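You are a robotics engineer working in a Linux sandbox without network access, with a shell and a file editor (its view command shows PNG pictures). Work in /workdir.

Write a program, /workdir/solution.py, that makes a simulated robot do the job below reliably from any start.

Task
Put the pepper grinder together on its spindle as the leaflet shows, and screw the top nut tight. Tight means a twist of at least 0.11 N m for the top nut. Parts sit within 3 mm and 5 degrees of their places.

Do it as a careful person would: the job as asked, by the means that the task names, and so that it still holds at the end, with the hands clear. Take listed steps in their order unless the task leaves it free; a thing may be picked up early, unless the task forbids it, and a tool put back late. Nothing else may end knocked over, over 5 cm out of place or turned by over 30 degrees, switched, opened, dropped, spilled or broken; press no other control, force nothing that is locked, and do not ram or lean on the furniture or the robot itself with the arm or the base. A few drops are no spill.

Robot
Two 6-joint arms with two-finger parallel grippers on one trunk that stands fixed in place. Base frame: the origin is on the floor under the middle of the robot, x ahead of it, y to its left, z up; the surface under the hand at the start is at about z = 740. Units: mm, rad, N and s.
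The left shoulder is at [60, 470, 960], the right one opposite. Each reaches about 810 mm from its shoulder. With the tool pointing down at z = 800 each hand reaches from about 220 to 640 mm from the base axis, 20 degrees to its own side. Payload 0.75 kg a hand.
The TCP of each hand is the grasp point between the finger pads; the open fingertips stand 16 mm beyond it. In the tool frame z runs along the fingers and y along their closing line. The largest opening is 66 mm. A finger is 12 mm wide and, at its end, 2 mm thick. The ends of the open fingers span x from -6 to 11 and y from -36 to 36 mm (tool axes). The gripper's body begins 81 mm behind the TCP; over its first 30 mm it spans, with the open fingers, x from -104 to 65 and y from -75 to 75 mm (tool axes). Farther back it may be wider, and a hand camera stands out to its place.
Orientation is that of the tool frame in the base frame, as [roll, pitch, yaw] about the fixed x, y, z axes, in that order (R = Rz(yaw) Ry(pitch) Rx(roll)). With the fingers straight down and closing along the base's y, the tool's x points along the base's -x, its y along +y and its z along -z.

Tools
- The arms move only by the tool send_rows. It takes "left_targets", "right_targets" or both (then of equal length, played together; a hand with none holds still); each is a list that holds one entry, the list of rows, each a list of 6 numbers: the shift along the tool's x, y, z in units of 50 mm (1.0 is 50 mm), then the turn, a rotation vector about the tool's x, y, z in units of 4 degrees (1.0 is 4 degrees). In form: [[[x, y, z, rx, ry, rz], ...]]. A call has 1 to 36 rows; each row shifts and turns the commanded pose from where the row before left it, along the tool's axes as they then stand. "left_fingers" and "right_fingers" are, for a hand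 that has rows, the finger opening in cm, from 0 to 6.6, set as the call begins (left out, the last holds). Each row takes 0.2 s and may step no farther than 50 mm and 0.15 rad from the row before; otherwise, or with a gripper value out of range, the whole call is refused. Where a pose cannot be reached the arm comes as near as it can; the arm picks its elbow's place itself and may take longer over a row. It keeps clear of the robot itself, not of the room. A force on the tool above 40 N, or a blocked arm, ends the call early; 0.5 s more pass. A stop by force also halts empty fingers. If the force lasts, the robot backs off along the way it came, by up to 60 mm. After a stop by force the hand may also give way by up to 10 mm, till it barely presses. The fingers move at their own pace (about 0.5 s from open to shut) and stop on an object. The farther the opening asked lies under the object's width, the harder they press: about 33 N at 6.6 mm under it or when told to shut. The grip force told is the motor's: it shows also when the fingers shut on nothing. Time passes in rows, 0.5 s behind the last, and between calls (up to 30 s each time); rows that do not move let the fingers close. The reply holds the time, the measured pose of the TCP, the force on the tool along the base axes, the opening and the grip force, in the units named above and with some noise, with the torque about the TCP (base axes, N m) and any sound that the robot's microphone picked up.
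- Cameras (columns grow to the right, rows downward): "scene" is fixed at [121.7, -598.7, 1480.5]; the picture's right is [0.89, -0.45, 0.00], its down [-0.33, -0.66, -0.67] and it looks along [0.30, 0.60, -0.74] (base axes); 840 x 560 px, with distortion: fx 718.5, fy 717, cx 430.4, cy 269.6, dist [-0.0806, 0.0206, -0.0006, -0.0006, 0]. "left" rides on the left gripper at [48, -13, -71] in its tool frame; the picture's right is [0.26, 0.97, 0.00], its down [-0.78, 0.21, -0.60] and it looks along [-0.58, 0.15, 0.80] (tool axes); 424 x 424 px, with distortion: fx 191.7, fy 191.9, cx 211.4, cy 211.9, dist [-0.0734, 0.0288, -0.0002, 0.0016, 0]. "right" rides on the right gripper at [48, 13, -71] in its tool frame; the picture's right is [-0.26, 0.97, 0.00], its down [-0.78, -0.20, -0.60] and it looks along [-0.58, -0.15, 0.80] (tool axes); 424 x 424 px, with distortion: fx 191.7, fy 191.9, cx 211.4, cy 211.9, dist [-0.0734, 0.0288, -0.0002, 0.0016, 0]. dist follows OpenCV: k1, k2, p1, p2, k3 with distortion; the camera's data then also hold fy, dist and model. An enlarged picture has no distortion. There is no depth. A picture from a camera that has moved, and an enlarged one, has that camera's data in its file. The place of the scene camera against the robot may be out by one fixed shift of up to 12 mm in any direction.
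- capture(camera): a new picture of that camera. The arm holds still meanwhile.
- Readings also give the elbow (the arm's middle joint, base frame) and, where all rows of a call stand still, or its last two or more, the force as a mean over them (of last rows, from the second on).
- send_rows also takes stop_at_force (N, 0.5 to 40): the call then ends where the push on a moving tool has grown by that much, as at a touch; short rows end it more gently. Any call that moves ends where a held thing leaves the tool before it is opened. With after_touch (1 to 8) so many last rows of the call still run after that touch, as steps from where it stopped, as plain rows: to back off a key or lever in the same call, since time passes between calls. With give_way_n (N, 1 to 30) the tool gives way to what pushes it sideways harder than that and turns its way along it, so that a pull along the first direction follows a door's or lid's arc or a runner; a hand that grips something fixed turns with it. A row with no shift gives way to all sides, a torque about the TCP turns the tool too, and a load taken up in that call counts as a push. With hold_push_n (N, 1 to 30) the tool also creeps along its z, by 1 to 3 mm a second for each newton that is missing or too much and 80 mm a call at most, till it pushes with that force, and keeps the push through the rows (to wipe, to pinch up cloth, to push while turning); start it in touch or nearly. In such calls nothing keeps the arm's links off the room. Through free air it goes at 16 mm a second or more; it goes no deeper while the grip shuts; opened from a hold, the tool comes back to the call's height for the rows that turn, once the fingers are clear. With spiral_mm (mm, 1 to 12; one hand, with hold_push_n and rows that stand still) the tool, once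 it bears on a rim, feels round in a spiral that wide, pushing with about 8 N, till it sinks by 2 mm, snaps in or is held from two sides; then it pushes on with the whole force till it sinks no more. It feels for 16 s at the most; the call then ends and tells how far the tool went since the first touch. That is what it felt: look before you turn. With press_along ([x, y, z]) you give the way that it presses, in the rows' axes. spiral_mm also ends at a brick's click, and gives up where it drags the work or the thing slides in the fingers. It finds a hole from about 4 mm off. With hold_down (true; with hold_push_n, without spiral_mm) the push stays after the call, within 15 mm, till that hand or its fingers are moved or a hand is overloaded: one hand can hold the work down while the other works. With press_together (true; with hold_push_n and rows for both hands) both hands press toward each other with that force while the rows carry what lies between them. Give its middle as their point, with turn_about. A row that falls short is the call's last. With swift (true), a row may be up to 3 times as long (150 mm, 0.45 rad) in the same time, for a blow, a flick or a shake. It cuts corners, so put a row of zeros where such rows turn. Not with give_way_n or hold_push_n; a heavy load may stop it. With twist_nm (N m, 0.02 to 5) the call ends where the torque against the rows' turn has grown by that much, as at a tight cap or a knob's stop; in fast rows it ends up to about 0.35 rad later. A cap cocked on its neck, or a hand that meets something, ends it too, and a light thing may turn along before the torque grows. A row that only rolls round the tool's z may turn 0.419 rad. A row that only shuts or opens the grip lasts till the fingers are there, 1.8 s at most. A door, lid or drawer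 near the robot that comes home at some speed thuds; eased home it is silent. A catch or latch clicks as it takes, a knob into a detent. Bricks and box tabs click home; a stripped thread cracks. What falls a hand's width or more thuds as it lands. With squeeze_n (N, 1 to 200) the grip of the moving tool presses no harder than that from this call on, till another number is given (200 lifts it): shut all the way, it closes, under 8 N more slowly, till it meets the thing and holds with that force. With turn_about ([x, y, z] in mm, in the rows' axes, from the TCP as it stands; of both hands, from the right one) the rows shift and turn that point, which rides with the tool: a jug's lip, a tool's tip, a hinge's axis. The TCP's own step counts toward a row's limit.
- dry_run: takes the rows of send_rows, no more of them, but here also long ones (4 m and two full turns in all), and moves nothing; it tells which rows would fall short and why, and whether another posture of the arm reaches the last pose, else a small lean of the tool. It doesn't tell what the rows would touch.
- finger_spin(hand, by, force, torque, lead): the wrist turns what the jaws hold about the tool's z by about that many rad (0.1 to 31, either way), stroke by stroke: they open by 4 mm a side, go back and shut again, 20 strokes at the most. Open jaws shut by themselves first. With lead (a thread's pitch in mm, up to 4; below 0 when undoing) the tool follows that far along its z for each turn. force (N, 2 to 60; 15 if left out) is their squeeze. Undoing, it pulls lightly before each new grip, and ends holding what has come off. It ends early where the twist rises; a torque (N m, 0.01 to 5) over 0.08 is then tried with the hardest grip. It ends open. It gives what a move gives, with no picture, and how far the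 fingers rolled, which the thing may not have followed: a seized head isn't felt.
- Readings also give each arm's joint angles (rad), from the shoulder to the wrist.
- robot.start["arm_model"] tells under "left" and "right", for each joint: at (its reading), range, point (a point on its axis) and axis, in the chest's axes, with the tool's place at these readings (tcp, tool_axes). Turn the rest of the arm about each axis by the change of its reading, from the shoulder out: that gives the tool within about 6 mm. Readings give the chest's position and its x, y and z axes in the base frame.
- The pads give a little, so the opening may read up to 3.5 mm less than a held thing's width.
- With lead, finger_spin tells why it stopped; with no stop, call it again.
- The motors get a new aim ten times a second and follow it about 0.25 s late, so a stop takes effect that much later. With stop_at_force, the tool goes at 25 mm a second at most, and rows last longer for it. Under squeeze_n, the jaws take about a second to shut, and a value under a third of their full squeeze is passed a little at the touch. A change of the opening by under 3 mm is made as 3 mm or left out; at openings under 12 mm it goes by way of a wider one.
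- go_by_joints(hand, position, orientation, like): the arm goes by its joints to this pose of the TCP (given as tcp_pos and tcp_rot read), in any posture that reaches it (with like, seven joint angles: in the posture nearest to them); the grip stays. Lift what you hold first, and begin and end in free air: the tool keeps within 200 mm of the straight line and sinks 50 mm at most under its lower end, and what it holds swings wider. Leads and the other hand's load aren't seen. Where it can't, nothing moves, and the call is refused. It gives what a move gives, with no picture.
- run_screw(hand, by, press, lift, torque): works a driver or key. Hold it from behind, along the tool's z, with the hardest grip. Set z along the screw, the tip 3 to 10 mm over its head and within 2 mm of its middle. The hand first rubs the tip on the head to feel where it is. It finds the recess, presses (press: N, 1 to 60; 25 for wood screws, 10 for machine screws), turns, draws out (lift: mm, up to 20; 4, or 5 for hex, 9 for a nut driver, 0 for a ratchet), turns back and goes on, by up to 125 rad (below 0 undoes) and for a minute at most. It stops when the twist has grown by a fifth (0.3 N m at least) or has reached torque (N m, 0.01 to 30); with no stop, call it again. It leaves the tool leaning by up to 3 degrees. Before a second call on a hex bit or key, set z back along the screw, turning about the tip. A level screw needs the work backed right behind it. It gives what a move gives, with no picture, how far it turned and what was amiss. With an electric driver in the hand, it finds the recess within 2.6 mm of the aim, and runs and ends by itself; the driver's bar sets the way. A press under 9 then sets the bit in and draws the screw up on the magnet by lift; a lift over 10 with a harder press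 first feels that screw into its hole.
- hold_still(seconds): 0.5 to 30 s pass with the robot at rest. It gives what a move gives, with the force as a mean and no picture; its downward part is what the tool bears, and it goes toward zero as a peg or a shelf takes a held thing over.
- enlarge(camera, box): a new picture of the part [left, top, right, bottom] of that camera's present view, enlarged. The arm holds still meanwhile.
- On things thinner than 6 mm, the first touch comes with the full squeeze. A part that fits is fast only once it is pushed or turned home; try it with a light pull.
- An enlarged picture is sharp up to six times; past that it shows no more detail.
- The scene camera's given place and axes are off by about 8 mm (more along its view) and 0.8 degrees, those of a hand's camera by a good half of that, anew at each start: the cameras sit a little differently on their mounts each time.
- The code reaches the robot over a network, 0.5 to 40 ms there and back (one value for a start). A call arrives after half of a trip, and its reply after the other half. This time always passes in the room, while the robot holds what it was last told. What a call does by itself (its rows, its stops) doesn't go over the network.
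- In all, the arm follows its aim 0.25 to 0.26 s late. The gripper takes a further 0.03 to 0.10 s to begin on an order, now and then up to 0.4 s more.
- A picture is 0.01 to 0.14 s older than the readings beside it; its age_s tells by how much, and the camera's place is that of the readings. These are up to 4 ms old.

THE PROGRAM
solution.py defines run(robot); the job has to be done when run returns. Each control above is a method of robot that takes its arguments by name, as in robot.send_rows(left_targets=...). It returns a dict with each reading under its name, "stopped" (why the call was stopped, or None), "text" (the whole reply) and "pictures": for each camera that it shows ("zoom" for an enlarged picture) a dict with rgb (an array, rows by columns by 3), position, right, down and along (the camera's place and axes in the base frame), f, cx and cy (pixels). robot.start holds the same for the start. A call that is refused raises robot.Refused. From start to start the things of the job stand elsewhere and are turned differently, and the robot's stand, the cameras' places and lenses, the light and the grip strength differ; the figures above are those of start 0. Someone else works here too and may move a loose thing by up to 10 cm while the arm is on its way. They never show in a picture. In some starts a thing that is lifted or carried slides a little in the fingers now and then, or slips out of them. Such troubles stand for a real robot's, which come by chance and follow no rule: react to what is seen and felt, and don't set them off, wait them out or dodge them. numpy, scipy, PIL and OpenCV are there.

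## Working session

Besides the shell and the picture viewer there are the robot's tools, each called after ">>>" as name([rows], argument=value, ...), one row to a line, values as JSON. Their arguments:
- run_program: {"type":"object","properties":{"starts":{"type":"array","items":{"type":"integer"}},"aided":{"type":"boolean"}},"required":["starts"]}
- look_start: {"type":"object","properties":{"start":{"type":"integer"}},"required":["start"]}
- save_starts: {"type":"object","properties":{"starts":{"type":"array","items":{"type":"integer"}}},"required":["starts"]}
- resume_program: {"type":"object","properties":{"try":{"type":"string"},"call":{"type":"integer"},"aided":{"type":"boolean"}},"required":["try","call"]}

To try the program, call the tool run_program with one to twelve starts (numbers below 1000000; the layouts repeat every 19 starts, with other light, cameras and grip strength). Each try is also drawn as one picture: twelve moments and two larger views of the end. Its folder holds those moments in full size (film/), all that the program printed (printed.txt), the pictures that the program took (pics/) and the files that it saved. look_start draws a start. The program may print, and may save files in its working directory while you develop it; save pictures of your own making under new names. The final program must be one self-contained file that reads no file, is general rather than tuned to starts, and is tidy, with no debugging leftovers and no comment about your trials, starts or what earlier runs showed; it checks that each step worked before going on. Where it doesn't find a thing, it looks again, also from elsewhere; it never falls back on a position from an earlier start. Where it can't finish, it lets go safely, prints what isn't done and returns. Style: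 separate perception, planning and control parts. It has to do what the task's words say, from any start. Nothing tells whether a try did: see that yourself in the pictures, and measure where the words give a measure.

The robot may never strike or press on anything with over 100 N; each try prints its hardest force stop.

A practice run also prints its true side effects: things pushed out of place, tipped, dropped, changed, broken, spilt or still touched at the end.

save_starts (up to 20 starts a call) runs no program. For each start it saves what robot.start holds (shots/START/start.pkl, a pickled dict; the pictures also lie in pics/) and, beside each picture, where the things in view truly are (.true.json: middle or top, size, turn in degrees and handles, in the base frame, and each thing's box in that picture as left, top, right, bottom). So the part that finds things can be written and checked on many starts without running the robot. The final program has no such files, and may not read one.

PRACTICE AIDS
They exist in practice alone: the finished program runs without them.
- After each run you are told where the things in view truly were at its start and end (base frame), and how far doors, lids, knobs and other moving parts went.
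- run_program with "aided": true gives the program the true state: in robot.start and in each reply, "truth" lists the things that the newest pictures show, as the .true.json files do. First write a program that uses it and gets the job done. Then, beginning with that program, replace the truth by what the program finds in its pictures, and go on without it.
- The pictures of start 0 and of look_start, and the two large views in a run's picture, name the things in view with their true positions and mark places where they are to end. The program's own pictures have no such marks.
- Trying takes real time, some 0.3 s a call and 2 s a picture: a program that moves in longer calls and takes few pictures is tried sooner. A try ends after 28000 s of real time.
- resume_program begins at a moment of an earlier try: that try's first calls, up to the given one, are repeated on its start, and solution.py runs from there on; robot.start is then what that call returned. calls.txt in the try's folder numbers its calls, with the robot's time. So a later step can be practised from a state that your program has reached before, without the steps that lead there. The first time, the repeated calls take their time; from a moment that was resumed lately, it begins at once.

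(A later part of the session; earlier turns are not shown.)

```bash
cd /workdir; sed -n 261,520p src/e_plan.py; cat src/f_arm.py
```

```text
        return Grasp(costs.min(), side, tools[costs.argmin()])

    def turning(self, side, foot):
        """The grasp of the nut on the spindle at the start of a stroke."""
        waist = np.arctan2(*(foot[:3, 3] - self.models[side].kinematics.shoulder)[1::-1])
        rotations = hand_turn(waist + ROLL_SPAN * np.linspace(1, -1, 9), 0)
        tools = grip_poses("nut", shifted(foot, PARTS["nut"].seat * UP), rotations)
        strain = self.strain(side, shifted(tools, hover_height("nut") * UP))
        return Grasp(hardship(strain, self.clearance(side, tools, open_width("nut"), [])).max(), side, tools[0])

    def tightening(self, foot):
        """The best grasps of the nut by one hand and of the barrel by the other."""
        pairs = [(self.turning(one, foot), self.steadying(other, foot)) for one, other in itertools.permutations(SIDES)]
        return min(pairs, key=lambda pair: pair[0].cost + pair[1].cost)

    def room_at(self, name, spots):
        """How far the part would be from the nearest other thing at each of these spots."""
        gaps = [np.linalg.norm(spots - post[:2], axis=1) - post[2] for post in self.posts(self.world.bodies(name))]
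        return np.min(gaps + [self.world.wall - spots[:, 0]], 0) - SOLIDS[name].radius

    def free_spots(self, name, count):
        """Roomy spots among the parts, near the middle between the arms and away from the edges, the best first."""
        spots = self.world.grid(8, SOLIDS[name].radius)
        room = self.room_at(name, spots)
        merit = np.minimum(room, 42) + 0.3 * np.minimum(self.world.inset(spots), 95)
        merit -= 0.7 * np.maximum(spots[:, 0] - 380, 0) + 0.15 * np.abs(spots[:, 1])
        merit[room < 12] = -np.inf
        chosen = []
        while len(chosen) < count and np.isfinite(merit.max(initial=-np.inf)):
            chosen.append(spots[merit.argmax()])
            merit[np.linalg.norm(spots - chosen[-1], axis=1) < 35] = -np.inf
        return [standing(spot) for spot in chosen]

    def job_cost(self, foot):
        """The cost of the rest of the job with the foot at this place; a part that needs a new grip counts high."""
        total = 2 * sum(grasp.cost for grasp in self.tightening(foot)) + 12 * self.exposure(foot[:3, 3])
        names = [name for name in PARTS if name in self.world.places and name != "foot"]
        for index, name in enumerate(names):
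            bodies = self.world.bodies("foot", *self.world.stack, *names[:index + 1])
            cost = self.fitting(name, self.world.places[name], foot, bodies).cost
            if np.isinf(cost):
                hold = planned_hold(name, np.radians(PARTS[name].tilt))
                cost = 5 + min(100, *(self.on_spindle(side, name, hold, foot, bodies).cost for side in SIDES))
            total += cost
        return total

    def work_spot(self):
        """Where to move the foot and with which grasp; None if it stands well enough."""
        best, move = self.job_cost(self.world.places["foot"]) - 4, None
        for spot in self.free_spots("foot", 12):
            grasp = self.carrying("foot", spot)
            if grasp.cost < best:
                cost = grasp.cost + self.job_cost(spot)
                if cost < best:
                    best, move = cost, (spot, grasp)
        return move

    def next_grasp(self, name, place):
        """The best grasp of a part at this place with which it can be fitted now."""
        world = self.world
        return self.fitting(name, place, world.places["foot"], world.bodies(name, "foot", *world.stack))

    def relay(self, name):
        """A spot from which the part can be fitted, and the grasp that takes it there."""
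        options = [(spot, self.carrying(name, spot)) for spot in self.free_spots(name, 14)]
        costs = [grasp.cost + self.next_grasp(name, spot).cost for spot, grasp in options]
        if not np.isfinite(costs).any():
            raise Failure(f"no hand can bring the {PARTS[name].title} to the spindle")
        return options[np.argmin(costs)]

    def resting_spots(self, name, home):
        """Spots for a part, with costs that are low near its home and where it is good to go on from."""
        places = self.free_spots(name, 14) + [standing(home)] * bool(self.room_at(name, home[None]) > 5)
        can_plan, posts = name != "foot" and "foot" in self.world.places, self.posts(self.world.bodies(name))
        slants = grip_poses(name, resting(SOLIDS[name], np.pi / 2), hand_turn([0, np.pi], np.radians([-35, 35])))
        spots = []
        for place in places:
            cost = off_axis(place, standing(home)) / 100 + (can_plan and min(self.next_grasp(name, place).cost, 5))
            regrips = [self.costs(side, all_yaws(tool, place[:3, 3]), (0, 40), open_width(name), posts)
                       for side in SIDES for tool in slants]
            spots.append(Spot(place[:3, 3], cost, np.min(regrips, 0).clip(max=10)))
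        return spots

    def putting_down(self, side, name, hold, spots):
        """The best pose in which to let go of a part, so held, on one of the spots.

        It is stood up if the hand can lean that far; else it is laid down so that the next grip can stand it up.
        """
        posts, grasps = self.posts(self.world.bodies(name)), [Grasp(np.inf, side, None)]
        for (lean, extra), spot in itertools.product(((0.0, 0), (safe_lean(name), 2), (LAID_LEAN, 15)), spots):
            overhang = np.sin(lean) * SOLIDS[name].height / 2
            if cheapest(grasps).cost > spot.cost + extra and self.room_at(name, spot.position[None, :2]) > overhang:
                tools = resting_poses(name, hold, spot.position, lean)
                costs = self.costs(side, tools, (0, hover_height(name)), open_width(name), posts)
                costs += spot.cost + extra + 4 * max(tools[0, 2, 2] + 0.65, 0)
                if lean == LAID_LEAN:
                    headings = [heading_of(tool @ hold) for tool in tools]
                    costs += np.interp(headings, YAWS, spot.regrip_costs, period=2 * np.pi)
                grasps.append(Grasp(costs.min(), side, tools[costs.argmin()]))
        return cheapest(grasps)

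    def righting(self, name):
        """The best grasp of a fallen part for putting it down again, and its place as that grasp takes it."""
        found, bodies = self.world.places[name], self.world.bodies(name)
        spots, options = self.resting_spots(name, found[:2, 3]), []
        places = [found, end_for_end(name, found)] if name in REVERSIBLE else [found]
        yaw_sets = heading_of(found) + np.array([[0], [np.pi]]) if lying(found) else [YAWS]
        for side, place, yaws, tilt in itertools.product(SIDES, places, yaw_sets, RIGHTING_TILTS):
            tools = grip_poses(name, place, hand_turn(yaws, tilt))
            grasp = self.best(side, tools, (0, hover_height(name)), name, bodies)
            if np.isfinite(grasp.cost):
                onward = self.putting_down(side, name, inverse(grasp.tool) @ place, spots)
                options.append((grasp.cost + onward.cost, grasp, place))
        cost, grasp, place = min(options, key=lambda option: option[0], default=(np.inf, None, None))
        if np.isinf(cost):
            raise Failure(f"the {PARTS[name].title} has fallen where no hand can take it")
        return grasp, place

    def lookouts(self, side, spot):
        """Poses, high over everything, from which the hand's camera sees this spot and what is round it."""
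        yaws = np.radians(np.arange(-180, 180, 20))
        positions = [*spot, SEARCH_HEIGHT] - 60 * np.c_[np.cos(yaws), np.sin(yaws), np.zeros_like(yaws)]
        tools = pose(hand_turn(yaws, np.radians(15)), positions)
        costs, chosen = self.costs(side, tools, (0,), FULL_OPENING, []), []
        while np.isfinite(costs.min()) and len(chosen) < 3:
            chosen.append(tools[costs.argmin()])
            costs[np.cos(yaws - yaws[costs.argmin()]) > 0.6] = np.inf
        return chosen

    def tip_looks(self, side, name, hold, tool):
        """Two poses near this one, in which the held part is on the tip, from which the camera sees the tip past it."""
        model, solid = self.models[side], SOLIDS[name]
        tip = transform(tool, hold[:3, 3])
        end = tip + np.array([(x, y, z) for x in (-5, 5) for y in (-5, 5) for z in (4, -15)])
        sideways, fingers = tool[:3, 1], finger_shadow(model.mount, grip_width(name), 0.04)
        shifts = np.array([up * UP + across * sideways + out * np.cross(sideways, UP) for up in (22, 30, 40, 55)
                           for across in (-40, -25, -12, 0, 12, 25, 40) for out in (-40, -20, 0, 15, 30, 45)])
        tools = shifted(tool, shifts)
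        able = self.clearance(side, tools, grip_width(name), self.posts(self.world.bodies())) > 10
        for index in np.flatnonzero(able):
            camera, part = tools[index] @ model.mount, inverse(tools[index] @ hold)
            seen = transform(inverse(camera), end)
            able[index] = not (fingers(seen).any() or (np.abs(seen[:, :2]) > 1.05 * seen[:, 2:]).any()
                               or solid.hides(transform(part, end), transform(part, camera[:3, 3])).any())
        if not able.any():
            raise Setback("the spindle's tip cannot be seen past it")
        tools = tools[able]
        costs = np.linalg.norm(shifts[able], axis=1) / 500 + 2 * np.maximum(self.strain(side, tools) - 1, 0)
        sights = unit((tools @ model.mount)[:, :3, 3] - tip)
        merit = np.minimum(angle_between(sights[:, None], sights), 0.45) - 1.2 * costs - costs[:, None]
        return tools[list(np.unravel_index(merit.argmax(), merit.shape))]

    def heading(self, side, tool):
        """The hand's yaw, counted the way round that the wrist can turn."""
        waist = self.models[side].kinematics.angles(tool)[0]
        return waist + (np.arctan2(-tool[0, 1], tool[1, 1]) - waist + np.pi) % (2 * np.pi) - np.pi

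    def leg(self, side, start, end, step):
        """Poses about step apart from start to end, drawn in where they lie beyond the arm's reach."""
        kinematics = self.models[side].kinematics
        swing = self.heading(side, end) - self.heading(side, start)
        turning = abs(swing) + angle_between(start[:3, 2], turn(-swing * UP) @ end[:3, 2])
        count = int(np.ceil(max(np.linalg.norm(end[:3, 3] - start[:3, 3]) / step, turning / 0.12, 1e-3)))
        shares = np.arange(1, count + 1) / count
        tools = between(start, pose(turn(-swing * UP) @ end[:3, :3], end[:3, 3]), shares)
        tools[:, :3, :3] = turn(shares[:, None] * swing * UP) @ tools[:, :3, :3]
        out = kinematics.wrist(tools) - kinematics.shoulder
        level = np.linalg.norm(out[:, :2], axis=1)
        excess = np.maximum(level - np.sqrt(MAX_REACH ** 2 - out[:, 2] ** 2), 0)
        return shifted(tools, -excess[:, None] * unit(out * [1, 1, 0]))

    def swing(self, side, start, end):
        """Poses on the way on which all joints turn evenly from start to end."""
        kinematics = self.models[side].kinematics
        first, last = kinematics.angles(start), kinematics.angles(end)
        return kinematics.tool(np.linspace(first, last, int(np.abs(last - first).max() / 0.08) + 2)[1:])

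    def raised(self, tool, height, retreat):
        """The pose at no less than this height and, if it is near the leaflets, drawn back from them by retreat."""
        return shifted(tool, [-retreat * (tool[0, 3] > self.world.wall - 120), 0, max(height - tool[2, 3], 0)])

    def way_up(self, side, start, height, opening, load):
        """The way straight up to this height, or else a slanting one if that keeps clearer of the leaflets."""
        posts = self.posts(self.world.bodies())
        ways = [self.leg(side, start, self.raised(start, height, retreat), 20) for retreat in (0, 50)]
        here, *rooms = (self.clearance(side, tools, opening, posts, load).min() for tools in (start[None], *ways))
        return ways[int(rooms[0] < min(here - 5, rooms[1], 5))]

    def over_posts(self, tools, points, posts):
        """These poses, each raised as far as it and its neighbours must be for the points to pass over the posts."""
        x, y, z = np.moveaxis(placed(tools, points), -1, 0).astype(np.float32)
        lifts = np.maximum(TABLE_Z + MARGIN - z.min(1), 0)
        for post_x, post_y, radius, top in posts:
            over = (x - post_x) ** 2 + (y - post_y) ** 2 < (radius + MARGIN) ** 2
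            lifts = np.maximum(lifts, (over * (top + MARGIN - z)).max(1))
        heights = np.pad(tools[:, 2, 3] + lifts, 1, "edge")
        heights = np.max([heights[:-2], heights[1:-1], heights[2:]], 0)
        return shifted(tools, (heights - tools[:, 2, 3])[:, None] * UP)

    def exposure(self, points):
        """How likely a part that is dropped at each of these points is to roll out of reach."""
        return np.exp(-self.world.inset(points) / ROLLING)

    def hazard(self, tools, load):
        """How bad it would be to lose the load on this way: the higher and the nearer to an edge, the worse."""
        shells = placed(tools, load)
        falls = np.maximum(shells[..., 2].min(1) - TABLE_Z - 30, 0)
        harms = 4 + falls * (0.2 + self.exposure(shells.mean(1)))
        return (harms[1:] + harms[:-1]) @ np.linalg.norm(np.diff(tools[:, :3, 3], axis=0), axis=1)

    def carrying_route(self, side, start, goal, opening, step, load):
        """The clear way that keeps a load lowest and farthest from the table's edges."""
        posts, spots = self.posts(self.world.bodies()), self.world.grid(35)
        points = np.vstack([self.bodies[side], load, finger_points(opening)])[::3]
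        ends = np.array([start, goal])
        detours = np.linalg.norm(spots[:, None] - ends[:, :2, 3], axis=2).sum(1) - off_axis(start, goal)
        rotation, ways = ends[ends[:, 2, 3].argmax(), :3, :3], []
        for spot in [*ends[:, :2, 3], *spots[detours < 140]]:
            before, after = (pose(rotation, [*spot, height]) for height in ends[:, 2, 3])
            halves = [np.vstack([a[None], self.leg(side, a, b, step)]) for a, b in ((start, before), (after, goal))]
            ways.append(np.vstack([start[None], *(self.over_posts(half, points, posts) for half in halves), goal[None]]))
        enough = min(self.clearance(side, ends, opening, posts, load).min() - 1, MARGIN - 5)
        for way in sorted(ways, key=lambda way: self.hazard(way, load))[:12]:
            tools = self.through(side, way, step)
            if self.strain(side, tools).max() < 1.2 and self.clearance(side, tools, opening, posts, load).min() > enough:
                return tools
        return self.route(side, start, goal, opening, step, load)

    def through(self, side, stations, step):
        """Poses about step apart from the first of these stations through the others."""
        legs = [self.leg(side, a, b, step) for a, b in zip(stations, stations[1:]) if not np.allclose(a, b, atol=0.02)]
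        return np.vstack(legs) if legs else np.array(stations[-1:])

    def route(self, side, start, goal, opening, step, load):
        """The lowest way from start to goal that keeps clear, or else the clearest one."""
        posts, options = self.posts(self.world.bodies()), []
        ends = self.clearance(side, np.array([start, goal]), opening, posts, load).min()
        for (back, retreat), height in itertools.product(((0, 0), (70, 0), (20, 50)), ROUTE_HEIGHTS):
            rise, fall = (self.raised(end, height, retreat) for end in (start, goal))
            across = self.leg(side, rise, fall, 10)
            tools = self.through(side, [start, rise, shifted(across[len(across) // 2], [-back, 0, 0]), fall, goal], step)
            room = min(self.clearance(side, tools, opening, posts, load).min(), MARGIN, ends)
            options.append((room - 10 * max(self.strain(side, tools).max() - 1.4, 0), tools))
            if options[-1][0] >= min(MARGIN, ends) - 1:
                break
        room, tools = max(options, key=lambda option: option[0])
        if room < min(3, ends - 5):
            self.shun(side, goal)
            raise Setback(f"the {side} hand has no clear way")
        return tools


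# ======================================================================================
# Control
# ======================================================================================

ROW_SHIFT, ROW_TURN, MAX_ROWS = 50.0, np.radians(4), 36
MAX_TRIM = 0.07
TOUCH, BLOCKED = 9.0, 16.0


class Arm:
    """Moves one hand to true poses, making up for the joints' offsets, sag and friction."""

    def __init__(self, robot, side, model):
        self.robot, self.side, self.model = robot, side, model
        self.read(robot.start)
        self.take_stand()
        self.part, self.hold = None, None

    def read(self, reply):
        self.reply = reply
        self.reading = shifted(reported_pose(reply, self.side), self.model.reading_offset)
        self.angles = self.model.kinematics.angles(self.reading)
        self.opening = reply[self.side + "_opening"]
        self.push = reply[self.side + "_contact_force"][2]
        self.twist = -self.reading[:3, 2] @ reply[self.side + "_torque"]

    @property
    def tool(self):
        """Where the hand is."""
        return self.model.tool(self.angles)

    @property
    def aim(self):
        """Where the hand was last sent."""
        return self.model.tool(self.model.kinematics.angles(self.command) - self.trim)

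    @property
    def load(self):
        """Points round what the hand holds, in the tool frame."""
        return transform(self.hold, SOLIDS[self.part].shell()) if self.part else np.zeros((0, 3))

    @property
    def bottom(self):
        """Where the middle of the held part's bottom is."""
        return transform(self.tool, self.hold[:3, 3])

    def view(self):
        view = View(self.robot, self.side, self.model, self.opening)
        self.angles = view.angles
        return view

    def follow(self, tools, width=None, **options):
        """Pass through these poses, one to a row. False if the robot stopped on the way."""
        commands = [self.command]
        for command in self.model.kinematics.tool(self.model.motor_angles(np.array(tools)) + self.trim):
            step = inverse(commands[-1]) @ command
            count = int(max(np.linalg.norm(step[:3, 3]) / 48, np.linalg.norm(turn_vector(step[:3, :3])) / 0.145)) + 1
            commands.extend(between(commands[-1], command, np.arange(1, count + 1) / count))
        return self.send(inverse(np.array(commands[:-1])) @ np.array(commands[1:]), width, **options)

    def send(self, steps, width=None, **options):
        """Make these steps, each in the tool's axes. False if the robot stopped on the way."""
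        shifts, turns = steps[:, :3, 3], turn_vector(steps[:, :3, :3])
        rows = np.c_[shifts / ROW_SHIFT, turns / ROW_TURN].tolist()
        if width is not None:
            options[self.side + "_fingers"] = width / 10
        for first in range(0, len(rows), MAX_ROWS):
            self.read(self.robot.send_rows(**{self.side + "_targets": [rows[first:first + MAX_ROWS]]}, **options))
            fell_short = "out of reach" in self.reply["text"]
            if fell_short:
                self.stay()
            if fell_short or self.reply["stopped"]:
                self.take_stand()
                return False
        for step in pose(turn(turns), shifts):
            self.command = self.command @ step
        return True

    def take_stand(self):
        """Go on from where the hand stands, after the robot has changed its command by itself."""
        self.command, self.trim = self.reading, np.zeros(6)

    def stay(self):
        """Bring the robot's command back to where the hand is, after rows that it could not follow."""
        position, orientation, like = (self.reply[self.side + key] for key in ("_tcp_pos", "_tcp_rot", "_joint angles"))
        with contextlib.suppress(self.robot.Refused):
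            self.robot.go_by_joints(hand=self.side, position=position, orientation=orientation, like=like)

    @property
    def roll(self):
        """The angle to which the last joint was last sent."""
        return self.model.kinematics.angles(self.command)[5]

    def roll_to(self, angle, step, **options):
        """Turn the last joint alone."""
        swing = angle - self.roll
        count = int(abs(swing) / step) + 1
        return self.send(pose(turn(np.full((count, 1), swing / count) * UP)), **options)

    def bear_down(self, force, **options):
        down = -self.reading[2, :3]
        self.send(pose(position=np.zeros((8, 3))), hold_push_n=force, press_along=down.tolist(), **options)

    def ease_off(self):
        """Take back a push until only the joints' friction is left of it."""
        self.take_stand()
        for _ in range(12):
            if self.push < 4:
                break
            self.straight(shifted(self.aim, np.clip(self.push / 4, 1.5, 5) * UP), 2)
        self.take_stand()

    def travel(self, tools, width=None):
        """Follow a route and come to rest gently."""
        before = tools[-2] if len(tools) > 1 else self.aim
        self.trim = np.zeros(6)
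        return self.follow([*tools[:-1], *between(before, tools[-1], [0.6, 0.9, 1.0])], width)

    def straight(self, goal, step, **options):
        start = self.aim
        count = int(np.linalg.norm(goal[:3, 3] - start[:3, 3]) / step) + 1
        return self.follow(between(start, goal, np.arange(1, count + 1) / count), **options)

    def fingers(self, width, **options):
        self.follow([self.aim] * 2, width, **options)

    def correct(self, gain):
        """Learn from how far the hand has come to rest off its aim."""
        self.trim = np.clip(self.trim + gain * (self.model.motor_angles(self.aim) - self.angles), -MAX_TRIM, MAX_TRIM)

    def settle(self, goal, point, rise, tolerance, tries=8):
        """Come down on the goal until this point of the tool frame is there, each time making up for the last miss.

        Small corrections would stick in the joints' friction; a fresh approach repeats well.
        """
        for attempt in range(tries):
            if not self.follow([shifted(goal, share * rise * UP) for share in (1, 1, 0.6, 0.25, 0)]):
                return False
            if self.push > BLOCKED:
                return False
            miss = transform(self.tool, point) - transform(goal, point)
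            if np.hypot(*miss[:2]) < tolerance * (1 + attempt / tries) and abs(miss[2]) < 1.0 + attempt / tries:
                return True
            self.correct(1.0 if attempt == 0 else 0.6)
        return np.hypot(*miss[:2]) < 3 * tolerance
```

```bash
cd /workdir; sed -n 1,290p src/g_task.py
```

```text
# ======================================================================================
# The job
# ======================================================================================

# x, y (to the hand's own side), z, yaw (likewise) and tilt in degrees
SURVEY = [(340, 330, 1030, 0, 15), (420, 300, 1035, -90, 5), (420, 200, 1035, -150, 0), (390, 0, 1030, -50, 20),
          (380, 100, 1030, -10, 28), (320, 90, 1030, 0, 0), (340, 80, 1030, 70, 0), (330, 150, 970, -20, 35)]
FAR_LOOK = (300, 480, 1050, 60, 0)
PARKING = (280, 450, 1050, 0, 0)
FREE_STEP, LOADED_STEP = 45.0, 28.0
MAX_SETBACKS = 25
ENTRY_OFFSETS = [(0, 0, 0), (0, 0, 0), (0.7, 0, 0), (-0.7, 0, 0), (0, 0.7, 0), (0, -0.7, 0)]
START_PUSH = FEELING_PUSH = 5.0
TIGHT_TWIST = 0.195
LOOSE_GAP, ENGAGED_GAP, SEATED_GAP = 6.0, 4.8, 1.5


def station(side, x, y, z, yaw, tilt):
    sign = SIDES[side]
    return pose(hand_turn(sign * np.radians(yaw), np.radians(tilt)), [x, sign * y, z])


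class Job:
    def __init__(self, robot):
        self.robot = robot
        self.world = World(robot.start)
        self.planner = Planner(self.world)
        self.arms = {side: Arm(robot, side, model) for side, model in self.world.calibration.models.items()}
        self.working = None
        self.foot_placed = self.tight = False

    def run(self):
        self.survey()
        setbacks = 0
        while not self.tight:
            try:
                self.recover()
                self.next_step()
            except Setback as setback:
                print(f"Setback: {setback}")
                setbacks += 1
                if setbacks > MAX_SETBACKS:
                    raise Failure("too much went wrong") from setback
                if self.working:
                    self.planner.shun(self.working.side, self.working.aim)

    def next_step(self):
        name = self.world.next_part() if self.foot_placed else "foot"
        if name is None:
            self.tighten()
        elif not upright(self.world.places[name]):
            self.stand_up(name)
        elif name == "foot":
            self.place_foot()
        else:
            self.fit(name)

    def recover(self):
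        """Get back to empty hands and a known place for each part."""
        carriers = [arm for arm in self.arms.values() if arm.part]
        for arm in carriers:
            self.check_grip(arm)
        for name in self.world.missing():
            if all(name != arm.part for arm in carriers):
                self.find(name)
        for arm in carriers:
            self.put_back(arm)

    def finish(self):
        """Leave the hands empty and clear of the work."""
        troubles = Setback, Failure, self.robot.Refused
        for arm in self.arms.values():
            if arm.part and arm.part not in self.world.stack:
                with contextlib.suppress(*troubles):
                    self.put_back(arm)
            if arm.part:
                self.let_go(arm, 20)
        with contextlib.suppress(*troubles):
            self.rise()
            self.use(None)

    def undone(self):
        steps = [f"fit the {PARTS[name].title}" for name in list(PARTS)[1:] if name not in self.world.stack]
        return steps + ["tighten the top nut"] * (not self.tight)

    # ---- moving about and looking

    def use(self, side):
        """Park the arm that has worked unless it is this one, and give this one."""
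        if self.working and self.working.side != side:
            self.go(self.working, station(self.working.side, *PARKING))
        self.working = self.arms.get(side)
        return self.working

    def go(self, arm, goal, width=None):
        plan, step = (self.planner.carrying_route, LOADED_STEP) if arm.part else (self.planner.route, FREE_STEP)
        if not arm.travel(plan(arm.side, arm.aim, goal, max(arm.opening, width or 0), step, arm.load), width):
            raise Setback(f"the {arm.side} hand was stopped on its way")

    def rise(self):
        """Take the working hand and its load above all that may stand on the table."""
        arm = self.working
        if arm:
            hang = -(arm.load @ arm.aim[2, :3]).min(initial=0)
            arm.travel(self.planner.way_up(arm.side, arm.aim, SEARCH_HEIGHT + hang, arm.opening, arm.load))

    def survey(self):
        looks = []
        for arm in self.arms.values():
            x, y, _ = arm.aim[:3, 3]
            arm.straight(pose(arm.aim[:3, :3], [min(x, 300), y + 30 * SIDES[arm.side], 1045]), FREE_STEP)
            arm.travel(self.planner.leg(arm.side, arm.aim, station(arm.side, *PARKING), FREE_STEP), FULL_OPENING)
        for side, arm in self.arms.items():
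            for where in SURVEY:
                arm.travel(self.planner.leg(side, arm.aim, station(side, *where), FREE_STEP))
                view = arm.view()
                arm.model.relate(reported_pose(arm.reply, side), view.wide.reported)
                looks.append((view, view.search([(name, rests(name, 0)) for name in PARTS], 0.06, within_work_area)))
            arm.straight(shifted(arm.aim, 70 * UP), FREE_STEP)
            arm.travel(self.planner.leg(side, arm.aim, station(side, *PARKING), FREE_STEP))
        self.world.survey(looks)

    def find(self, name):
        """Look for a part, first round where it was last seen, then all over the table."""
        world = self.world
        spot = world.last_seen.get(name, world.area.mean(0))
        sides = [side for side, arm in sorted(self.arms.items(), key=lambda item: item[1] is not self.working)
                 if not arm.part]
        stops = [(side, tool) for side in sides for tool in self.planner.lookouts(side, spot)]
        stops += [(side, station(side, *where)) for side in sides[::-1] for where in SURVEY + [FAR_LOOK]]
        fits, eyes, closer_looks = [], [], 6
        while stops:
            side, tool = stops.pop(0)
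            eye = transform(tool, self.arms[side].model.mount[:3, 3])
            if any(np.linalg.norm(eye - other) < 30 for other in eyes):
                continue
            eyes.append(eye)
            self.rise()
            arm = self.use(side)
            self.go(arm, tool, FULL_OPENING)
            view = arm.view()
            unsure = []
            for fit in world.candidates(view, name):
                agreeing = [other for other in fits if same_place(name, other.place, fit.place)]
                if fit.score + sum(other.score for other in agreeing) > (SURE_FIT if upright(fit.place) else 1.0):
                    world.places[name] = fit.place
                    self.foot_placed &= name != "foot"
                    return
                if not agreeing:
                    unsure.append(fit.place[:2, 3])
                fits.append(fit)
            if unsure and closer_looks:
                closer_looks -= 1
                stops[:0] = [(side, tool) for tool in self.planner.lookouts(side, unsure[0])]
            if name == world.next_part() and "foot" in world.places and self.sight_threaded(view, name):
                return
        raise Failure(f"the {PARTS[name].title} was not found")

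    def look_at(self, view, name):
        """Where the loose part stands exactly."""
        world = self.world
        place = world.places[name]
        fit = view.locate(shape(name), place, 8, world.bodies(name), tilt=view.leeway(place, 0.004))
        if fit.score < MIN_FIT:
            world.forget(name)
            raise Setback(f"the {PARTS[name].title} is not where it was")
        world.places[name] = fit.place
        for other in world.gone(view):
            if view.locate(shape(other), world.places[other], 5, world.bodies(other)).score < MIN_FIT:
                world.forget(other)
                raise Setback(f"the {PARTS[other].title} is not where it was")
        return fit.place

    # ---- picking up and putting down

    def pick(self, name, grasp):
        world, arm = self.world, self.use(grasp.side)
        self.go(arm, shifted(grasp.tool, hover_height(name) * UP), open_width(name))
        arm.correct(1.0)
        expected, place = world.places[name], self.look_at(arm.view(), name)
        world.forget(name)
        self.take(arm, name, place, turn_onto(expected[:3, 2], place[:3, 2]) @ grasp.tool[:3, :3])
        self.lift_off(arm)
        arm.straight(shifted(arm.aim, 40 * UP), 8)
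        self.measure_hold(arm, arm.view())
        if upright(place) and grip_point(name, arm.hold)[2] > PARTS[name].pad + PARTS[name].play:
            raise Setback(f"the {PARTS[name].title} has slid down in the fingers")
        return arm

    def take(self, arm, name, place, rotation):
        """Come down on a part that has just been seen at this place, and grip it."""
        goal = grip_poses(name, place, rotation)
        arm.straight(shifted(goal, 8 * UP), 12)
        arm.correct(1.0)
        if arm.settle(goal, pad_point(name), 14, 0.7 if name == "nut" else 1.0):
            arm.fingers(0)
            if grips(arm.opening, name):
                arm.part, arm.hold = name, between_pads(name, inverse(arm.tool) @ place)
                return
            arm.fingers(open_width(name))
        arm.straight(shifted(goal, hover_height(name) * UP), 20)
        raise Setback(f"the fingers did not get hold of the {PARTS[name].title}")

    def check_grip(self, arm):
        if not grips(arm.opening, arm.part):
            name, arm.part = arm.part, None
            self.world.last_seen[name] = arm.tool[:2, 3]
            raise Setback(f"the {PARTS[name].title} slipped out of the fingers")

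    def measure_hold(self, arm, view):
        """Find how the part sits in the fingers."""
        self.check_grip(arm)
        fit = view.locate_held(arm.part, arm.hold)
        if fit.score < MIN_FIT:
            raise Setback(f"the {PARTS[arm.part].title} is not seen in the fingers")
        arm.hold = fit.place

    def place_foot(self):
        """Stand the foot where both hands can work on it."""
        move = "barrel" not in self.world.stack and self.planner.work_spot()
        if move:
            self.carry("foot", *move)
        self.foot_placed = True

    def stand_up(self, name):
        """Stand a fallen part up, which may take more than one grip."""
        for _ in range(4):
            grasp, self.world.places[name] = self.planner.righting(name)
            self.put_back(self.pick(name, grasp))
            if upright(self.world.places[name]):
                return
        raise Failure(f"the {PARTS[name].title} could not be stood up")

    def carry(self, name, spot, grasp):
        arm = self.pick(name, grasp)
        grasp = self.planner.on_table(arm.side, name, arm.hold, spot, self.world.bodies())
        if np.isinf(grasp.cost):
            raise Setback(f"the {PARTS[name].title} cannot be put there with this grip")
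        self.set_down(arm, grasp.tool)

    def put_back(self, arm):
        self.lift_off(arm)
        spots = self.planner.resting_spots(arm.part, self.world.last_seen[arm.part])
        grasp = self.planner.putting_down(arm.side, arm.part, arm.hold, spots)
        if np.isinf(grasp.cost):
            raise Failure(f"there is no room to put the {PARTS[arm.part].title} down")
        self.set_down(self.use(arm.side), grasp.tool)

    def set_down(self, arm, tool):
        """Let go of the held part about at this pose of the hand, and see how it has come to rest."""
        name, place = arm.part, tool @ arm.hold
        self.go(arm, shifted(tool, 40 * UP))
        arm.correct(1.0)
        self.measure_hold(arm, arm.view())
        goal = holding_pose(arm.hold, tool[:3, :3], place)
        arm.straight(shifted(goal, 10 * UP), 10)
        arm.correct(1.0)
        arm.settle(shifted(goal, 3 * UP), arm.hold[:3, 3], 12, 2.0)
        arm.straight(shifted(goal, -2 * UP), 2)
        self.world.places[name] = standing(arm.bottom)
        self.let_go(arm, hover_height(name) + 10)
        if place[2, 2] > 0.999:
            self.look_at(arm.view(), name)
        else:
            self.world.forget(name)
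            self.find(name)

    def let_go(self, arm, rise):
        arm.fingers(open_width(arm.part))
        arm.part = None
        arm.straight(shifted(arm.aim, rise * UP), 15)

    # ---- threading parts onto the spindle

    def fit(self, name):
        """Fetch a part, thread it onto the spindle and see that it has gone down to its seat."""
        world = self.world
        arm = self.fetch(name)
        grasp = self.planner.on_spindle(arm.side, name, arm.hold, world.places["foot"],
                                        world.bodies("foot", *world.stack))
        if np.isinf(grasp.cost):
            raise Setback(f"the {PARTS[name].title} cannot be threaded with this grip")
        rotation = grasp.tool[:3, :3]
        self.thread(arm, rotation)
        if name == "nut":
            self.stroke(arm, LOOSE_GAP, True)
        elif name == "barrel":
            self.pass_ring(arm, rotation)
```

```bash
cd /workdir; sed -n 291,560p src/g_task.py; cat dev/dbg.py
```

```text
        else:
            self.lower(arm, rotation, self.planner.stop_height(arm.side, name, arm.hold))
        world.last_seen[name] = world.places["foot"][:2, 3]
        self.let_go(arm, TABLE_Z + SPINDLE_TOP + 50 - arm.aim[2, 3])
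        if not self.sight_threaded(arm.view(), name):
            raise Setback(f"the {PARTS[name].title} is not seen on the spindle")
        if name not in world.stack:
            raise Setback(f"the {PARTS[name].title} hangs over its seat")

    def sight_threaded(self, view, name):
        """Note where a part is on the spindle, which may have been dragged a little. False if it is not seen there."""
        world = self.world
        fit = view.locate_threaded(name, world.seat(name), world.bodies("foot"))
        if fit.score < SURE_FIT:
            marks = [name] * is_broad(name) + [world.landmark()]
            if any(self.sight_grinder(view, (), mark, 25, CLEAR_FIT) for mark in marks):
                fit = view.locate_threaded(name, world.seat(name), world.bodies("foot"))
        if fit.score > CLEAR_FIT:
            world.take_in(name, fit.place)
        return fit.score > CLEAR_FIT

    def fetch(self, name):
        """Pick a part up with a grip that suits the spindle, if need be by way of a better spot."""
        world, planner = self.world, self.planner
        if np.isinf(planner.next_grasp(name, world.places[name]).cost):
            self.carry(name, *planner.relay(name))
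        grasp = planner.next_grasp(name, world.places[name])
        if np.isinf(grasp.cost):
            raise Setback(f"the {PARTS[name].title} cannot be fitted from where it stands")
        arm = self.pick(name, grasp)
        if name == "nut" and not on_wrist_axis(arm.hold):
            raise Setback("the top nut sits askew in the fingers")
        return arm

    def thread(self, arm, rotation):
        for offset in ENTRY_OFFSETS:
            if self.enter(arm, rotation, self.sight_tip(arm, rotation) + rotation @ offset * [1, 1, 0]):
                return
            self.lift(arm, SPINDLE_TOP + 25)
        raise Setback(f"the {PARTS[arm.part].title} did not go onto the spindle")

    def sight_grinder(self, view, load, mark=None, reach=10, enough=MIN_FIT):
        """Bring the grinder's place up to date from one of its parts. False if that is not seen."""
        world = self.world
        mark = mark or world.landmark()
        others = [*load, *world.bodies(mark, "foot"), (SPINDLE_ROD, world.places["foot"])]
        fit = view.locate(shape(mark), world.seat(mark), reach, others)
        if fit.score > enough:
            world.places["foot"] = pose(position=fit.place[:3, 3] - PARTS[mark].seat * UP)
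        return fit.score > enough

    def sight_ring(self, view, load):
        """Note how far the ring burr, which has some play, sits off the middle of the foot that was just seen."""
        world = self.world
        others = [*load, *world.bodies("ring", "foot"), (SPINDLE_ROD, world.places["foot"])]
        fit = view.locate(SOLIDS["ring"], world.seat("ring"), 3, others, depth=0.3)
        if fit.score > 0.45:
            world.ring_shift = (fit.place - world.seat("ring"))[:3, 3] * [1, 1, 0]

    def sight_tip(self, arm, rotation):
        """Where the spindle's tip is, from a look at it from either side."""
        world, name = self.world, arm.part
        on_tip = upright_pose(arm.hold, rotation, world.places["foot"][:3, 3] + SPINDLE_TOP * UP)
        sights = []
        for tool in self.planner.tip_looks(arm.side, name, arm.hold, on_tip):
            self.go(arm, tool)
            view = arm.view()
            self.measure_hold(arm, view)
            if name == "nut" and not on_wrist_axis(arm.hold, 1.5):
                raise Setback("the top nut sits askew in the fingers")
            load = [(SOLIDS[name], view.tool @ arm.hold)]
            seen = self.sight_grinder(view, load)
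            if seen and name == "barrel":
                self.sight_ring(view, load)
            end = view.locate(SPINDLE_END, world.places["foot"], 4, load + world.bodies("foot"), depth=1.0)
            if end.score < MIN_FIT:
                if not seen:
                    world.forget("foot")
                raise Setback("the spindle's tip is not seen")
            sights.append((view.camera[:3, 3], transform(end.place, SPINDLE_TOP * UP)))
        tip = crossing(sights)
        world.places["foot"] = standing(tip)
        return tip

    def enter(self, arm, rotation, tip):
        """Set the held part over the tip and push it on a little way. False if it does not go on."""
        def over_tip(height):
            return upright_pose(arm.hold, rotation, tip + height * UP)

        arm.follow([over_tip(height) for height in (25, 25, 25, 18, 12, 10)])
        arm.correct(1.0)
        for _ in range(3):
            bottom = arm.hold[:3, 3]
            if not arm.settle(over_tip(2), bottom, 16, 0.5 if SOLIDS[arm.part].r[0] < 5 else 2):
                return False
            self.measure_hold(arm, arm.view())
            if np.linalg.norm(arm.hold[:2, 3] - bottom[:2]) < 0.6:
                break
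        for depth in np.arange(1, 22, 2.0):
            arm.straight(over_tip(-depth), 2)
            if tip[2] - arm.bottom[2] > 6 or arm.push > TOUCH:
                break
        self.check_grip(arm)
        return tip[2] - arm.bottom[2] > (2.5 if arm.part == "nut" else 6)

    def lower(self, arm, rotation, height, shift=0.0):
        """Follow the spindle down till the part's bottom is this high over the table. False if it meets something."""
        low = self.world.places["foot"][:3, 3] + shift + height * UP
        for _ in range(30):
            if arm.bottom[2] < low[2] + 1.5 or arm.push > TOUCH:
                break
            arm.correct(0.6)
            left = transform(arm.aim, arm.hold[:3, 3])[2] - low[2]
            arm.straight(upright_pose(arm.hold, rotation, low + max(left - 15, 0) * UP), 5)
        return arm.bottom[2] < low[2] + 3

    def pass_ring(self, arm, rotation):
        """Steer the barrel, which has little room there, over the ring burr, and feel for the way if it lands on it."""
        world = self.world
        for _ in range(3):
            self.lower(arm, rotation, RING_TOP + 14, world.ring_shift)
            view = arm.view()
            self.measure_hold(arm, view)
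            self.sight_grinder(view, [(SOLIDS["barrel"], view.tool @ arm.hold)], reach=18)
            world.places["foot"] = standing(world.places["foot"][:3, 3])
            shift = 0.85 * world.ring_shift
            over_ring = upright_pose(arm.hold, rotation, world.places["foot"][:3, 3] + shift + (RING_TOP + 4) * UP)
            arm.settle(over_ring, arm.hold[:3, 3], 16, 0.6)
            if self.lower(arm, rotation, RING_TOP - 8, shift):
                self.lower(arm, rotation, self.planner.stop_height(arm.side, "barrel", arm.hold))
                return
            arm.bear_down(FEELING_PUSH, spiral_mm=4)
            arm.ease_off()
            self.measure_hold(arm, arm.view())
            if arm.bottom[2] < TABLE_Z + RING_TOP - 7:
                return
            self.lift(arm, RING_TOP + 25)
        raise Setback("the barrel did not go over the ring burr")

    def lift(self, arm, height):
        """Draw the held part up the spindle till its bottom is at this height over the table."""
        for _ in range(12):
            left = TABLE_Z + height - arm.bottom[2]
            if left < 3:
                break
            arm.straight(shifted(arm.aim, min(left, 20) * UP), 6)
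            arm.correct(0.6)

    def lift_off(self, arm):
        """Draw the held part off the spindle, if it is on it."""
        if "foot" in self.world.places and off_axis(arm.tool @ arm.hold, self.world.places["foot"]) < BARREL_PLAY:
            self.lift(arm, SPINDLE_TOP + 10)

    # ---- the nut

    def tighten(self):
        """Run the nut down with one hand, stroke by stroke, while the other holds the barrel."""
        turning, steadying = self.planner.tightening(self.world.places["foot"])
        arm, holder = self.use(turning.side), self.arms[steadying.side]
        self.go(arm, shifted(turning.tool, hover_height("nut") * UP), open_width("nut"))
        gaps = [self.sight_nut(arm.view(), LOOSE_GAP / 2, 6)[1]]
        try:
            self.steady(holder, steadying.tool)
            tight = False
            for _ in range(14):
                place, gap = self.sight_nut(arm.view(), gaps[-1], 3)
                self.tight = tight and gap < SEATED_GAP
                if self.tight:
                    return
                gaps.append(gap)
                self.take(arm, "nut", place, turn_onto(arm.tool[:3, 2], -UP) @ arm.tool[:3, :3])
                stalled = len(gaps) > 3 and gaps[-3] - gap < 0.6
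                tight = self.stroke(arm, gap, gap > ENGAGED_GAP or (stalled and gap > SEATED_GAP))
                self.let_go(arm, 32)
                arm.roll_to(-ROLL_SPAN, 0.41)
            raise Failure("the top nut did not come tight")
        finally:
            self.withdraw(holder)

    def sight_nut(self, view, gap, reach):
        """The nut's place on the spindle, and how far it is over its seat."""
        world, nut = self.world, SOLIDS["nut"]
        if not self.sight_grinder(view, [(nut, shifted(world.seat("nut"), gap * UP))]):
            world.forget("foot")
            raise Setback("the grinder is not where it was")
        fit = view.locate(nut, shifted(world.seat("nut"), gap * UP), reach, depth=reach / 2)
        if fit.score < MIN_FIT:
            world.stack.remove("nut")
            raise Setback("the top nut is not seen on the spindle")
        return fit.place, fit.place[2, 3] - world.seat("nut")[2, 3]

    def steady(self, holder, tool):
        """Grip the barrel from the side."""
        holder.travel(self.planner.swing(holder.side, holder.aim, backed_off(tool)), FULL_OPENING)
        holder.correct(1.0)
        fit = holder.view().locate(GRINDER, self.world.places["foot"], 10, depth=5.0, tilt=0.03)
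        if fit.score < MIN_FIT:
            raise Setback("the other hand does not see the barrel")
        goal = steady_poses(fit.place, turn_onto(UP, fit.place[:3, 2]) @ tool[:3, :3])
        for stop in (backed_off(goal), goal):
            holder.straight(stop, 10)
            holder.correct(1.0)
        if holder.settle(goal, STEADY_PAD, 10, 1.0):
            holder.fingers(0)
        if not grips(holder.opening, "barrel", STEADY_HEIGHT - PARTS["barrel"].seat):
            raise Setback("the other hand did not get hold of the barrel")

    def withdraw(self, holder):
        holder.fingers(FULL_OPENING)
        holder.straight(backed_off(holder.aim), 15)
        holder.travel(self.planner.swing(holder.side, holder.aim, station(holder.side, *PARKING)))

    def stroke(self, arm, gap, pushing):
        """Turn the held nut as far as the wrist goes. True if it has come tight."""
        if pushing:
            arm.bear_down(START_PUSH)
            arm.roll_to(ROLL_SPAN, 0.3, hold_push_n=START_PUSH, twist_nm=TIGHT_TWIST)
            arm.ease_off()
            return False
        twists = [0.0]
        while arm.roll < ROLL_SPAN - 0.05:
            if not arm.roll_to(min(arm.roll + (0.3 if gap < SEATED_GAP else 1.8), ROLL_SPAN), 0.2):
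                return False
            twists.append(arm.twist)
            if np.mean(twists[-2:]) > TIGHT_TWIST:
                return True
        return False


def grips(opening, name, height=None):
    """Whether shut fingers at this opening have the part between them; the pads give a little."""
    solid = SOLIDS[name]
    width = grip_width(name) if height is None else 2 * solid.r[np.abs(solid.z - height) < 15].max()
    return -4.8 < opening - width < 3


def on_wrist_axis(hold, leeway=1.0):
    return np.hypot(*hold[:2, 3]) < 1.6 * leeway and np.hypot(*hold[:2, 2]) < 0.05 * leeway


def between_pads(name, hold):
    """A part's pose in the tool frame once the pads have centred it and set it square to them."""
    grip = grip_point(name, hold) * [1, 0, 1]
    rotation = turn_onto(hold[:3, 2], unit(hold[:3, 2] * [1, 0, 1])) @ hold[:3, :3]
    return pose(rotation, grip - PARTS[name].grip * rotation[:, 2])


def run(robot):
    job = Job(robot)
    try:
        job.run()
    except Exception as error:  # whatever has ended the work, the hands still have to let go
        print(f"Stopped: {error!r}")
    job.finish()
    undone = ", ".join(job.undone())
    print(f"Not done: {undone}" if undone else "The grinder is together and its top nut is tight.")


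# ---- development only
import pickle, time, sys, traceback
np.set_printoptions(precision=2, suppress=True, linewidth=220)
LOG = []; FITS = []; TAG = ['']; OUT = open('out.txt', 'w'); TRUTH = {}; NCALL = [0]; KEEP = True
_N={'pepper grinder foot':'foot','cone burr':'cone','ring burr':'ring','spindle bush':'bush','pepper grinder barrel':'barrel','spindle guide':'guide','pepper grinder head':'head','brass collar':'collar','top nut':'nut'}
def say(*a): print(NCALL[0], *a, file=OUT, flush=True)
class Tap:
    def __init__(s, robot):
        s._r = robot; s.start = robot.start; s.Refused = robot.Refused
    def __getattr__(s, name):
        f = getattr(s._r, name)
        def call(**kw):
            r = f(**kw); NCALL[0] += 1
            TRUTH.update({_N[t['name']]: t for t in r.get('truth', []) or [] if t['name'] in _N})
            o = dict(r)
            o['pictures'] = {c: {k: (cv2.imencode('.png', v)[1] if k == 'rgb' else v) for k, v in p.items()} for c, p in r.get('pictures', {}).items()}
            LOG.append(dict(name=name, kw=kw, r=o, tag=TAG[-1]))
            for k in r:
                if 'out of reach' in k: say('   SHORT', r[k])
            if r.get('stopped'): say('   STOPPED', name, r['stopped'])
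            for l in r['text'].split('\n'):
                if 'sound' in l or 'heard' in l: say('   ', l)
            return r
        return call
def tru(n):
    t = TRUTH.get(n); return t and (t['centre'], t['tilt'])
def wrap(cls, name, after=None, tag=True):
    f = getattr(cls, name)
    def g(self, *a, **k):
        if tag: TAG.append(name)
        try: r = f(self, *a, **k)
        finally:
            if tag: TAG.pop()
        if after: after(self, r, *a, **k)
        return r
    setattr(cls, name, g)
def sname(so): return next((n for n, s in [*SOLIDS.items(), ('base', BARE_FOOT), ('tip', SPINDLE_END), ('all', GRINDER)] if s is so), '?')
def deg(a): return np.degrees(a)
def _loc(v, f, so, place, reach, others=(), **k):
    c = UP * (167 if so is SPINDLE_END else so.height / 2)
    say('    locate', TAG[-1], sname(so), '%.2f' % f.score, transform(f.place, c), 'd', transform(f.place, c) - transform(place, c), 'tilt %.1f' % deg(angle_between(f.place[:3, 2], place[:3, 2])))
    FITS.append(dict(call=len(LOG), n=NCALL[0], tag=TAG[-1], name=sname(so), score=f.score, guess=inverse(v.camera) @ place, fit=inverse(v.camera) @ f.place, camera=v.camera, mount=v.model.mount, opening=v.opening, others=[(sname(s), inverse(v.camera) @ p) for s, p in others]))
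wrap(View, 'locate', _loc, False)
def _fol(a, r, tools, *x, **k):
    say('      %s %s rows %d' % (a.side[0], TAG[-1], len(tools)), a.tool[:3, 3], 'miss', a.tool[:3, 3] - tools[-1][:3, 3], deg(turn_vector(a.tool[:3, :3] @ tools[-1][:3, :3].T)).round(1), 'F', np.array(a.reply[a.side + '_contact_force']).round(), 'op', a.opening)
wrap(Arm, 'follow', _fol, False)
wrap(Arm, 'settle')
def _rl(a, r, *x, **k):
    say('    ROLL' if len(x) > 1 else '    BEAR', x, k, 'q5 %.2f' % a.angles[5], a.tool[:3, 3], 'F', a.reply[a.side + '_contact_force'], 'T', a.reply[a.side + '_torque'], 'op', a.opening, a.reply[a.side + '_finger_force'])
wrap(Arm, 'roll_to', _rl); wrap(Arm, 'bear_down', _rl); wrap(Arm, 'ease_off')
wrap(Job, 'sight_grinder', lambda j, r, *a, **k: say('      true', *[(n, *[int(c) for c in TRUTH[n]['centre']], int(TRUTH[n]['yaw']), TRUTH[n]['tilt']) for n in ('foot', 'nut') if n in TRUTH]), False)
def _surv(j, r):
    say('survey', {n: p[:2, 3].round() for n, p in j.world.places.items()}, 'wall', j.world.wall)
    for s, m in j.world.calibration.models.items(): say(s, deg(m.errors[:6]), m.errors[6:9], m.given_mount[:3, 3], m.reading_offset)
wrap(Job, 'survey', _surv)
wrap(Job, 'pick', lambda j, r, n, g: say('PICKED', n, g.side, 'tilt %.0f yaw %.0f' % (deg(np.arccos(-g.tool[2, 2])), deg(np.arctan2(-g.tool[0, 1], g.tool[1, 1]))), 'grip at', transform(r.hold, PARTS[n].grip * UP), 'axis', r.hold[:3, 2], tru(n)))
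wrap(Job, 'measure_hold', lambda j, r, a, v: say('    hold', transform(a.hold, PARTS[a.part].grip * UP), deg(np.arctan2(a.hold[:2, 2], -a.hold[2, 2]))))
wrap(Job, 'sight_tip', lambda j, r, *a: say('  TIP', r, tru('foot')))
wrap(Job, 'enter', lambda j, r, a, *x: say('  ENTER', a.part, r))
wrap(View, 'locate_threaded', lambda v, r, n, seat, o: say('SEAT', n, '%.2f' % r.score, r.place[:3, 3] - seat[:3, 3], tru(n), tru('foot')))
wrap(Job, 'lower', lambda j, r, a, ro, h, *x: say('  LOWER', a.part, r, '%.1f' % (a.bottom[2] - TABLE_Z - h)))
for n in ('pass_ring', 'set_down', 'look_at', 'go', 'let_go', 'take', 'steady', 'withdraw'): wrap(Job, n)
wrap(Job, 'find', lambda j, r, n: say('FOUND', n, j.world.places.get(n, np.eye(4))[:3, 2:].T.ravel(), tru(n)))
def desc(t): return 'tilt %.0f yaw %.0f at %s' % (deg(np.arctan2(t[2, 0], -t[2, 2])) * -1, deg(np.arctan2(-t[0, 1], t[1, 1])), t[:3, 3].round())
wrap(World, 'candidates', lambda w, r, v, n: say('  CAND', n, *['%.2f %s lean %.0f head %.0f;' % (f.score, transform(f.place, shape(n).middle).round(), deg(np.arccos(np.clip(f.place[2, 2], -1, 1))), deg(heading_of(f.place))) for f in r], tru(n)), False)
wrap(Job, 'sight_ring', lambda j, r, *a: say('  RINGSHIFT', j.world.ring_shift), False)
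wrap(Planner, 'righting', lambda p, r, n: say('RIGHTING', n, r[0].side, desc(r[0].tool), '%.1f' % r[0].cost), False)
_sd = Job.set_down
def set_down(j, a, tool): say('SETDOWN', a.part, a.side, desc(tool), 'lean %.0f' % deg(np.arccos(np.clip((tool @ a.hold)[2, 2], -1, 1)))); return _sd(j, a, tool)
Job.set_down = set_down
wrap(Job, 'sight_nut', lambda j, r, *a: say('  GAP %.1f' % r[1], 'rel', 'nut' in TRUTH and 'foot' in TRUTH and (TRUTH['nut']['yaw'] - TRUTH['foot']['yaw']) % 360))
wrap(Job, 'stroke', lambda j, r, a, *x: say('  STROKE', x, r))
wrap(Job, 'tighten')
def snap(j, what):
    w = j.world; c = w.calibration
    pickle.dump(dict(what=what, models={s: (m.errors, m.seen_tcp, m.given_mount, m.reading_offset) for s, m in c.models.items()}, cal=(c.marks, [tuple(x) for x in c.sightings]),
        world={k: v for k, v in vars(w).items() if k != 'calibration'},
        arms={s: {k: v for k, v in vars(a).items() if k not in ('robot', 'model', 'reply')} for s, a in j.arms.items()},
        job={k: v for k, v in vars(j).items() if k not in ('robot', 'world', 'planner', 'arms', 'working')}, working=j.working and j.working.side), open('snap_%d.pkl' % NCALL[0], 'wb'))
    say('SNAP', what[0])
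def restore(robot, run, call):
    D = pickle.load(open('/workdir/runs/%s/log.pkl' % run, 'rb')); S = pickle.load(open('/workdir/runs/%s/snap_%d.pkl' % (run, call), 'rb'))
    robot.start = D['start']; j = Job(robot); c = j.world.calibration; NCALL[0] = call
    for s, m in c.models.items(): vars(m).update(zip(('errors', 'seen_tcp', 'given_mount', 'reading_offset'), S['models'][s]))
    c.marks, c.sightings = S['cal'][0], [Sighting(*x) for x in S['cal'][1]]
    vars(j.world).update(S['world']); vars(j).update(S['job']); j.working = j.arms.get(S['working'])
    for s, a in j.arms.items(): vars(a).update(S['arms'][s])
    return j, S['what']
def before(name, what):
    f = getattr(Job, name)
    def g(j, *a): snap(j, what(j)); return f(j, *a)
    setattr(Job, name, g)
before('recover', lambda j: (j.world.next_part() if j.foot_placed else 'foot',))
_jr = Job.run
def _jrun(j):
    try: _jr(j)
    except Failure: raise
    except Exception: say(traceback.format_exc()); raise
Job.run = _jrun
_run = run
def run(robot):
    robot = Tap(robot); _print = print
    globals()['print'] = lambda *a, **k: _print(*a, **k) if 'file' in k else (say('PRINT', *a), _print(*a))
    try: globals().get('experiment', _run)(robot)
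    except Exception: say(traceback.format_exc()); _print(traceback.format_exc()[-300:])
    finally: import resource; say('CPU', time.process_time(), 'MB', resource.getrusage(resource.RUSAGE_SELF).ru_maxrss // 1024); pickle.dump(dict(start=robot.start, log=LOG, fits=FITS), open('log.pkl', 'wb'))
```

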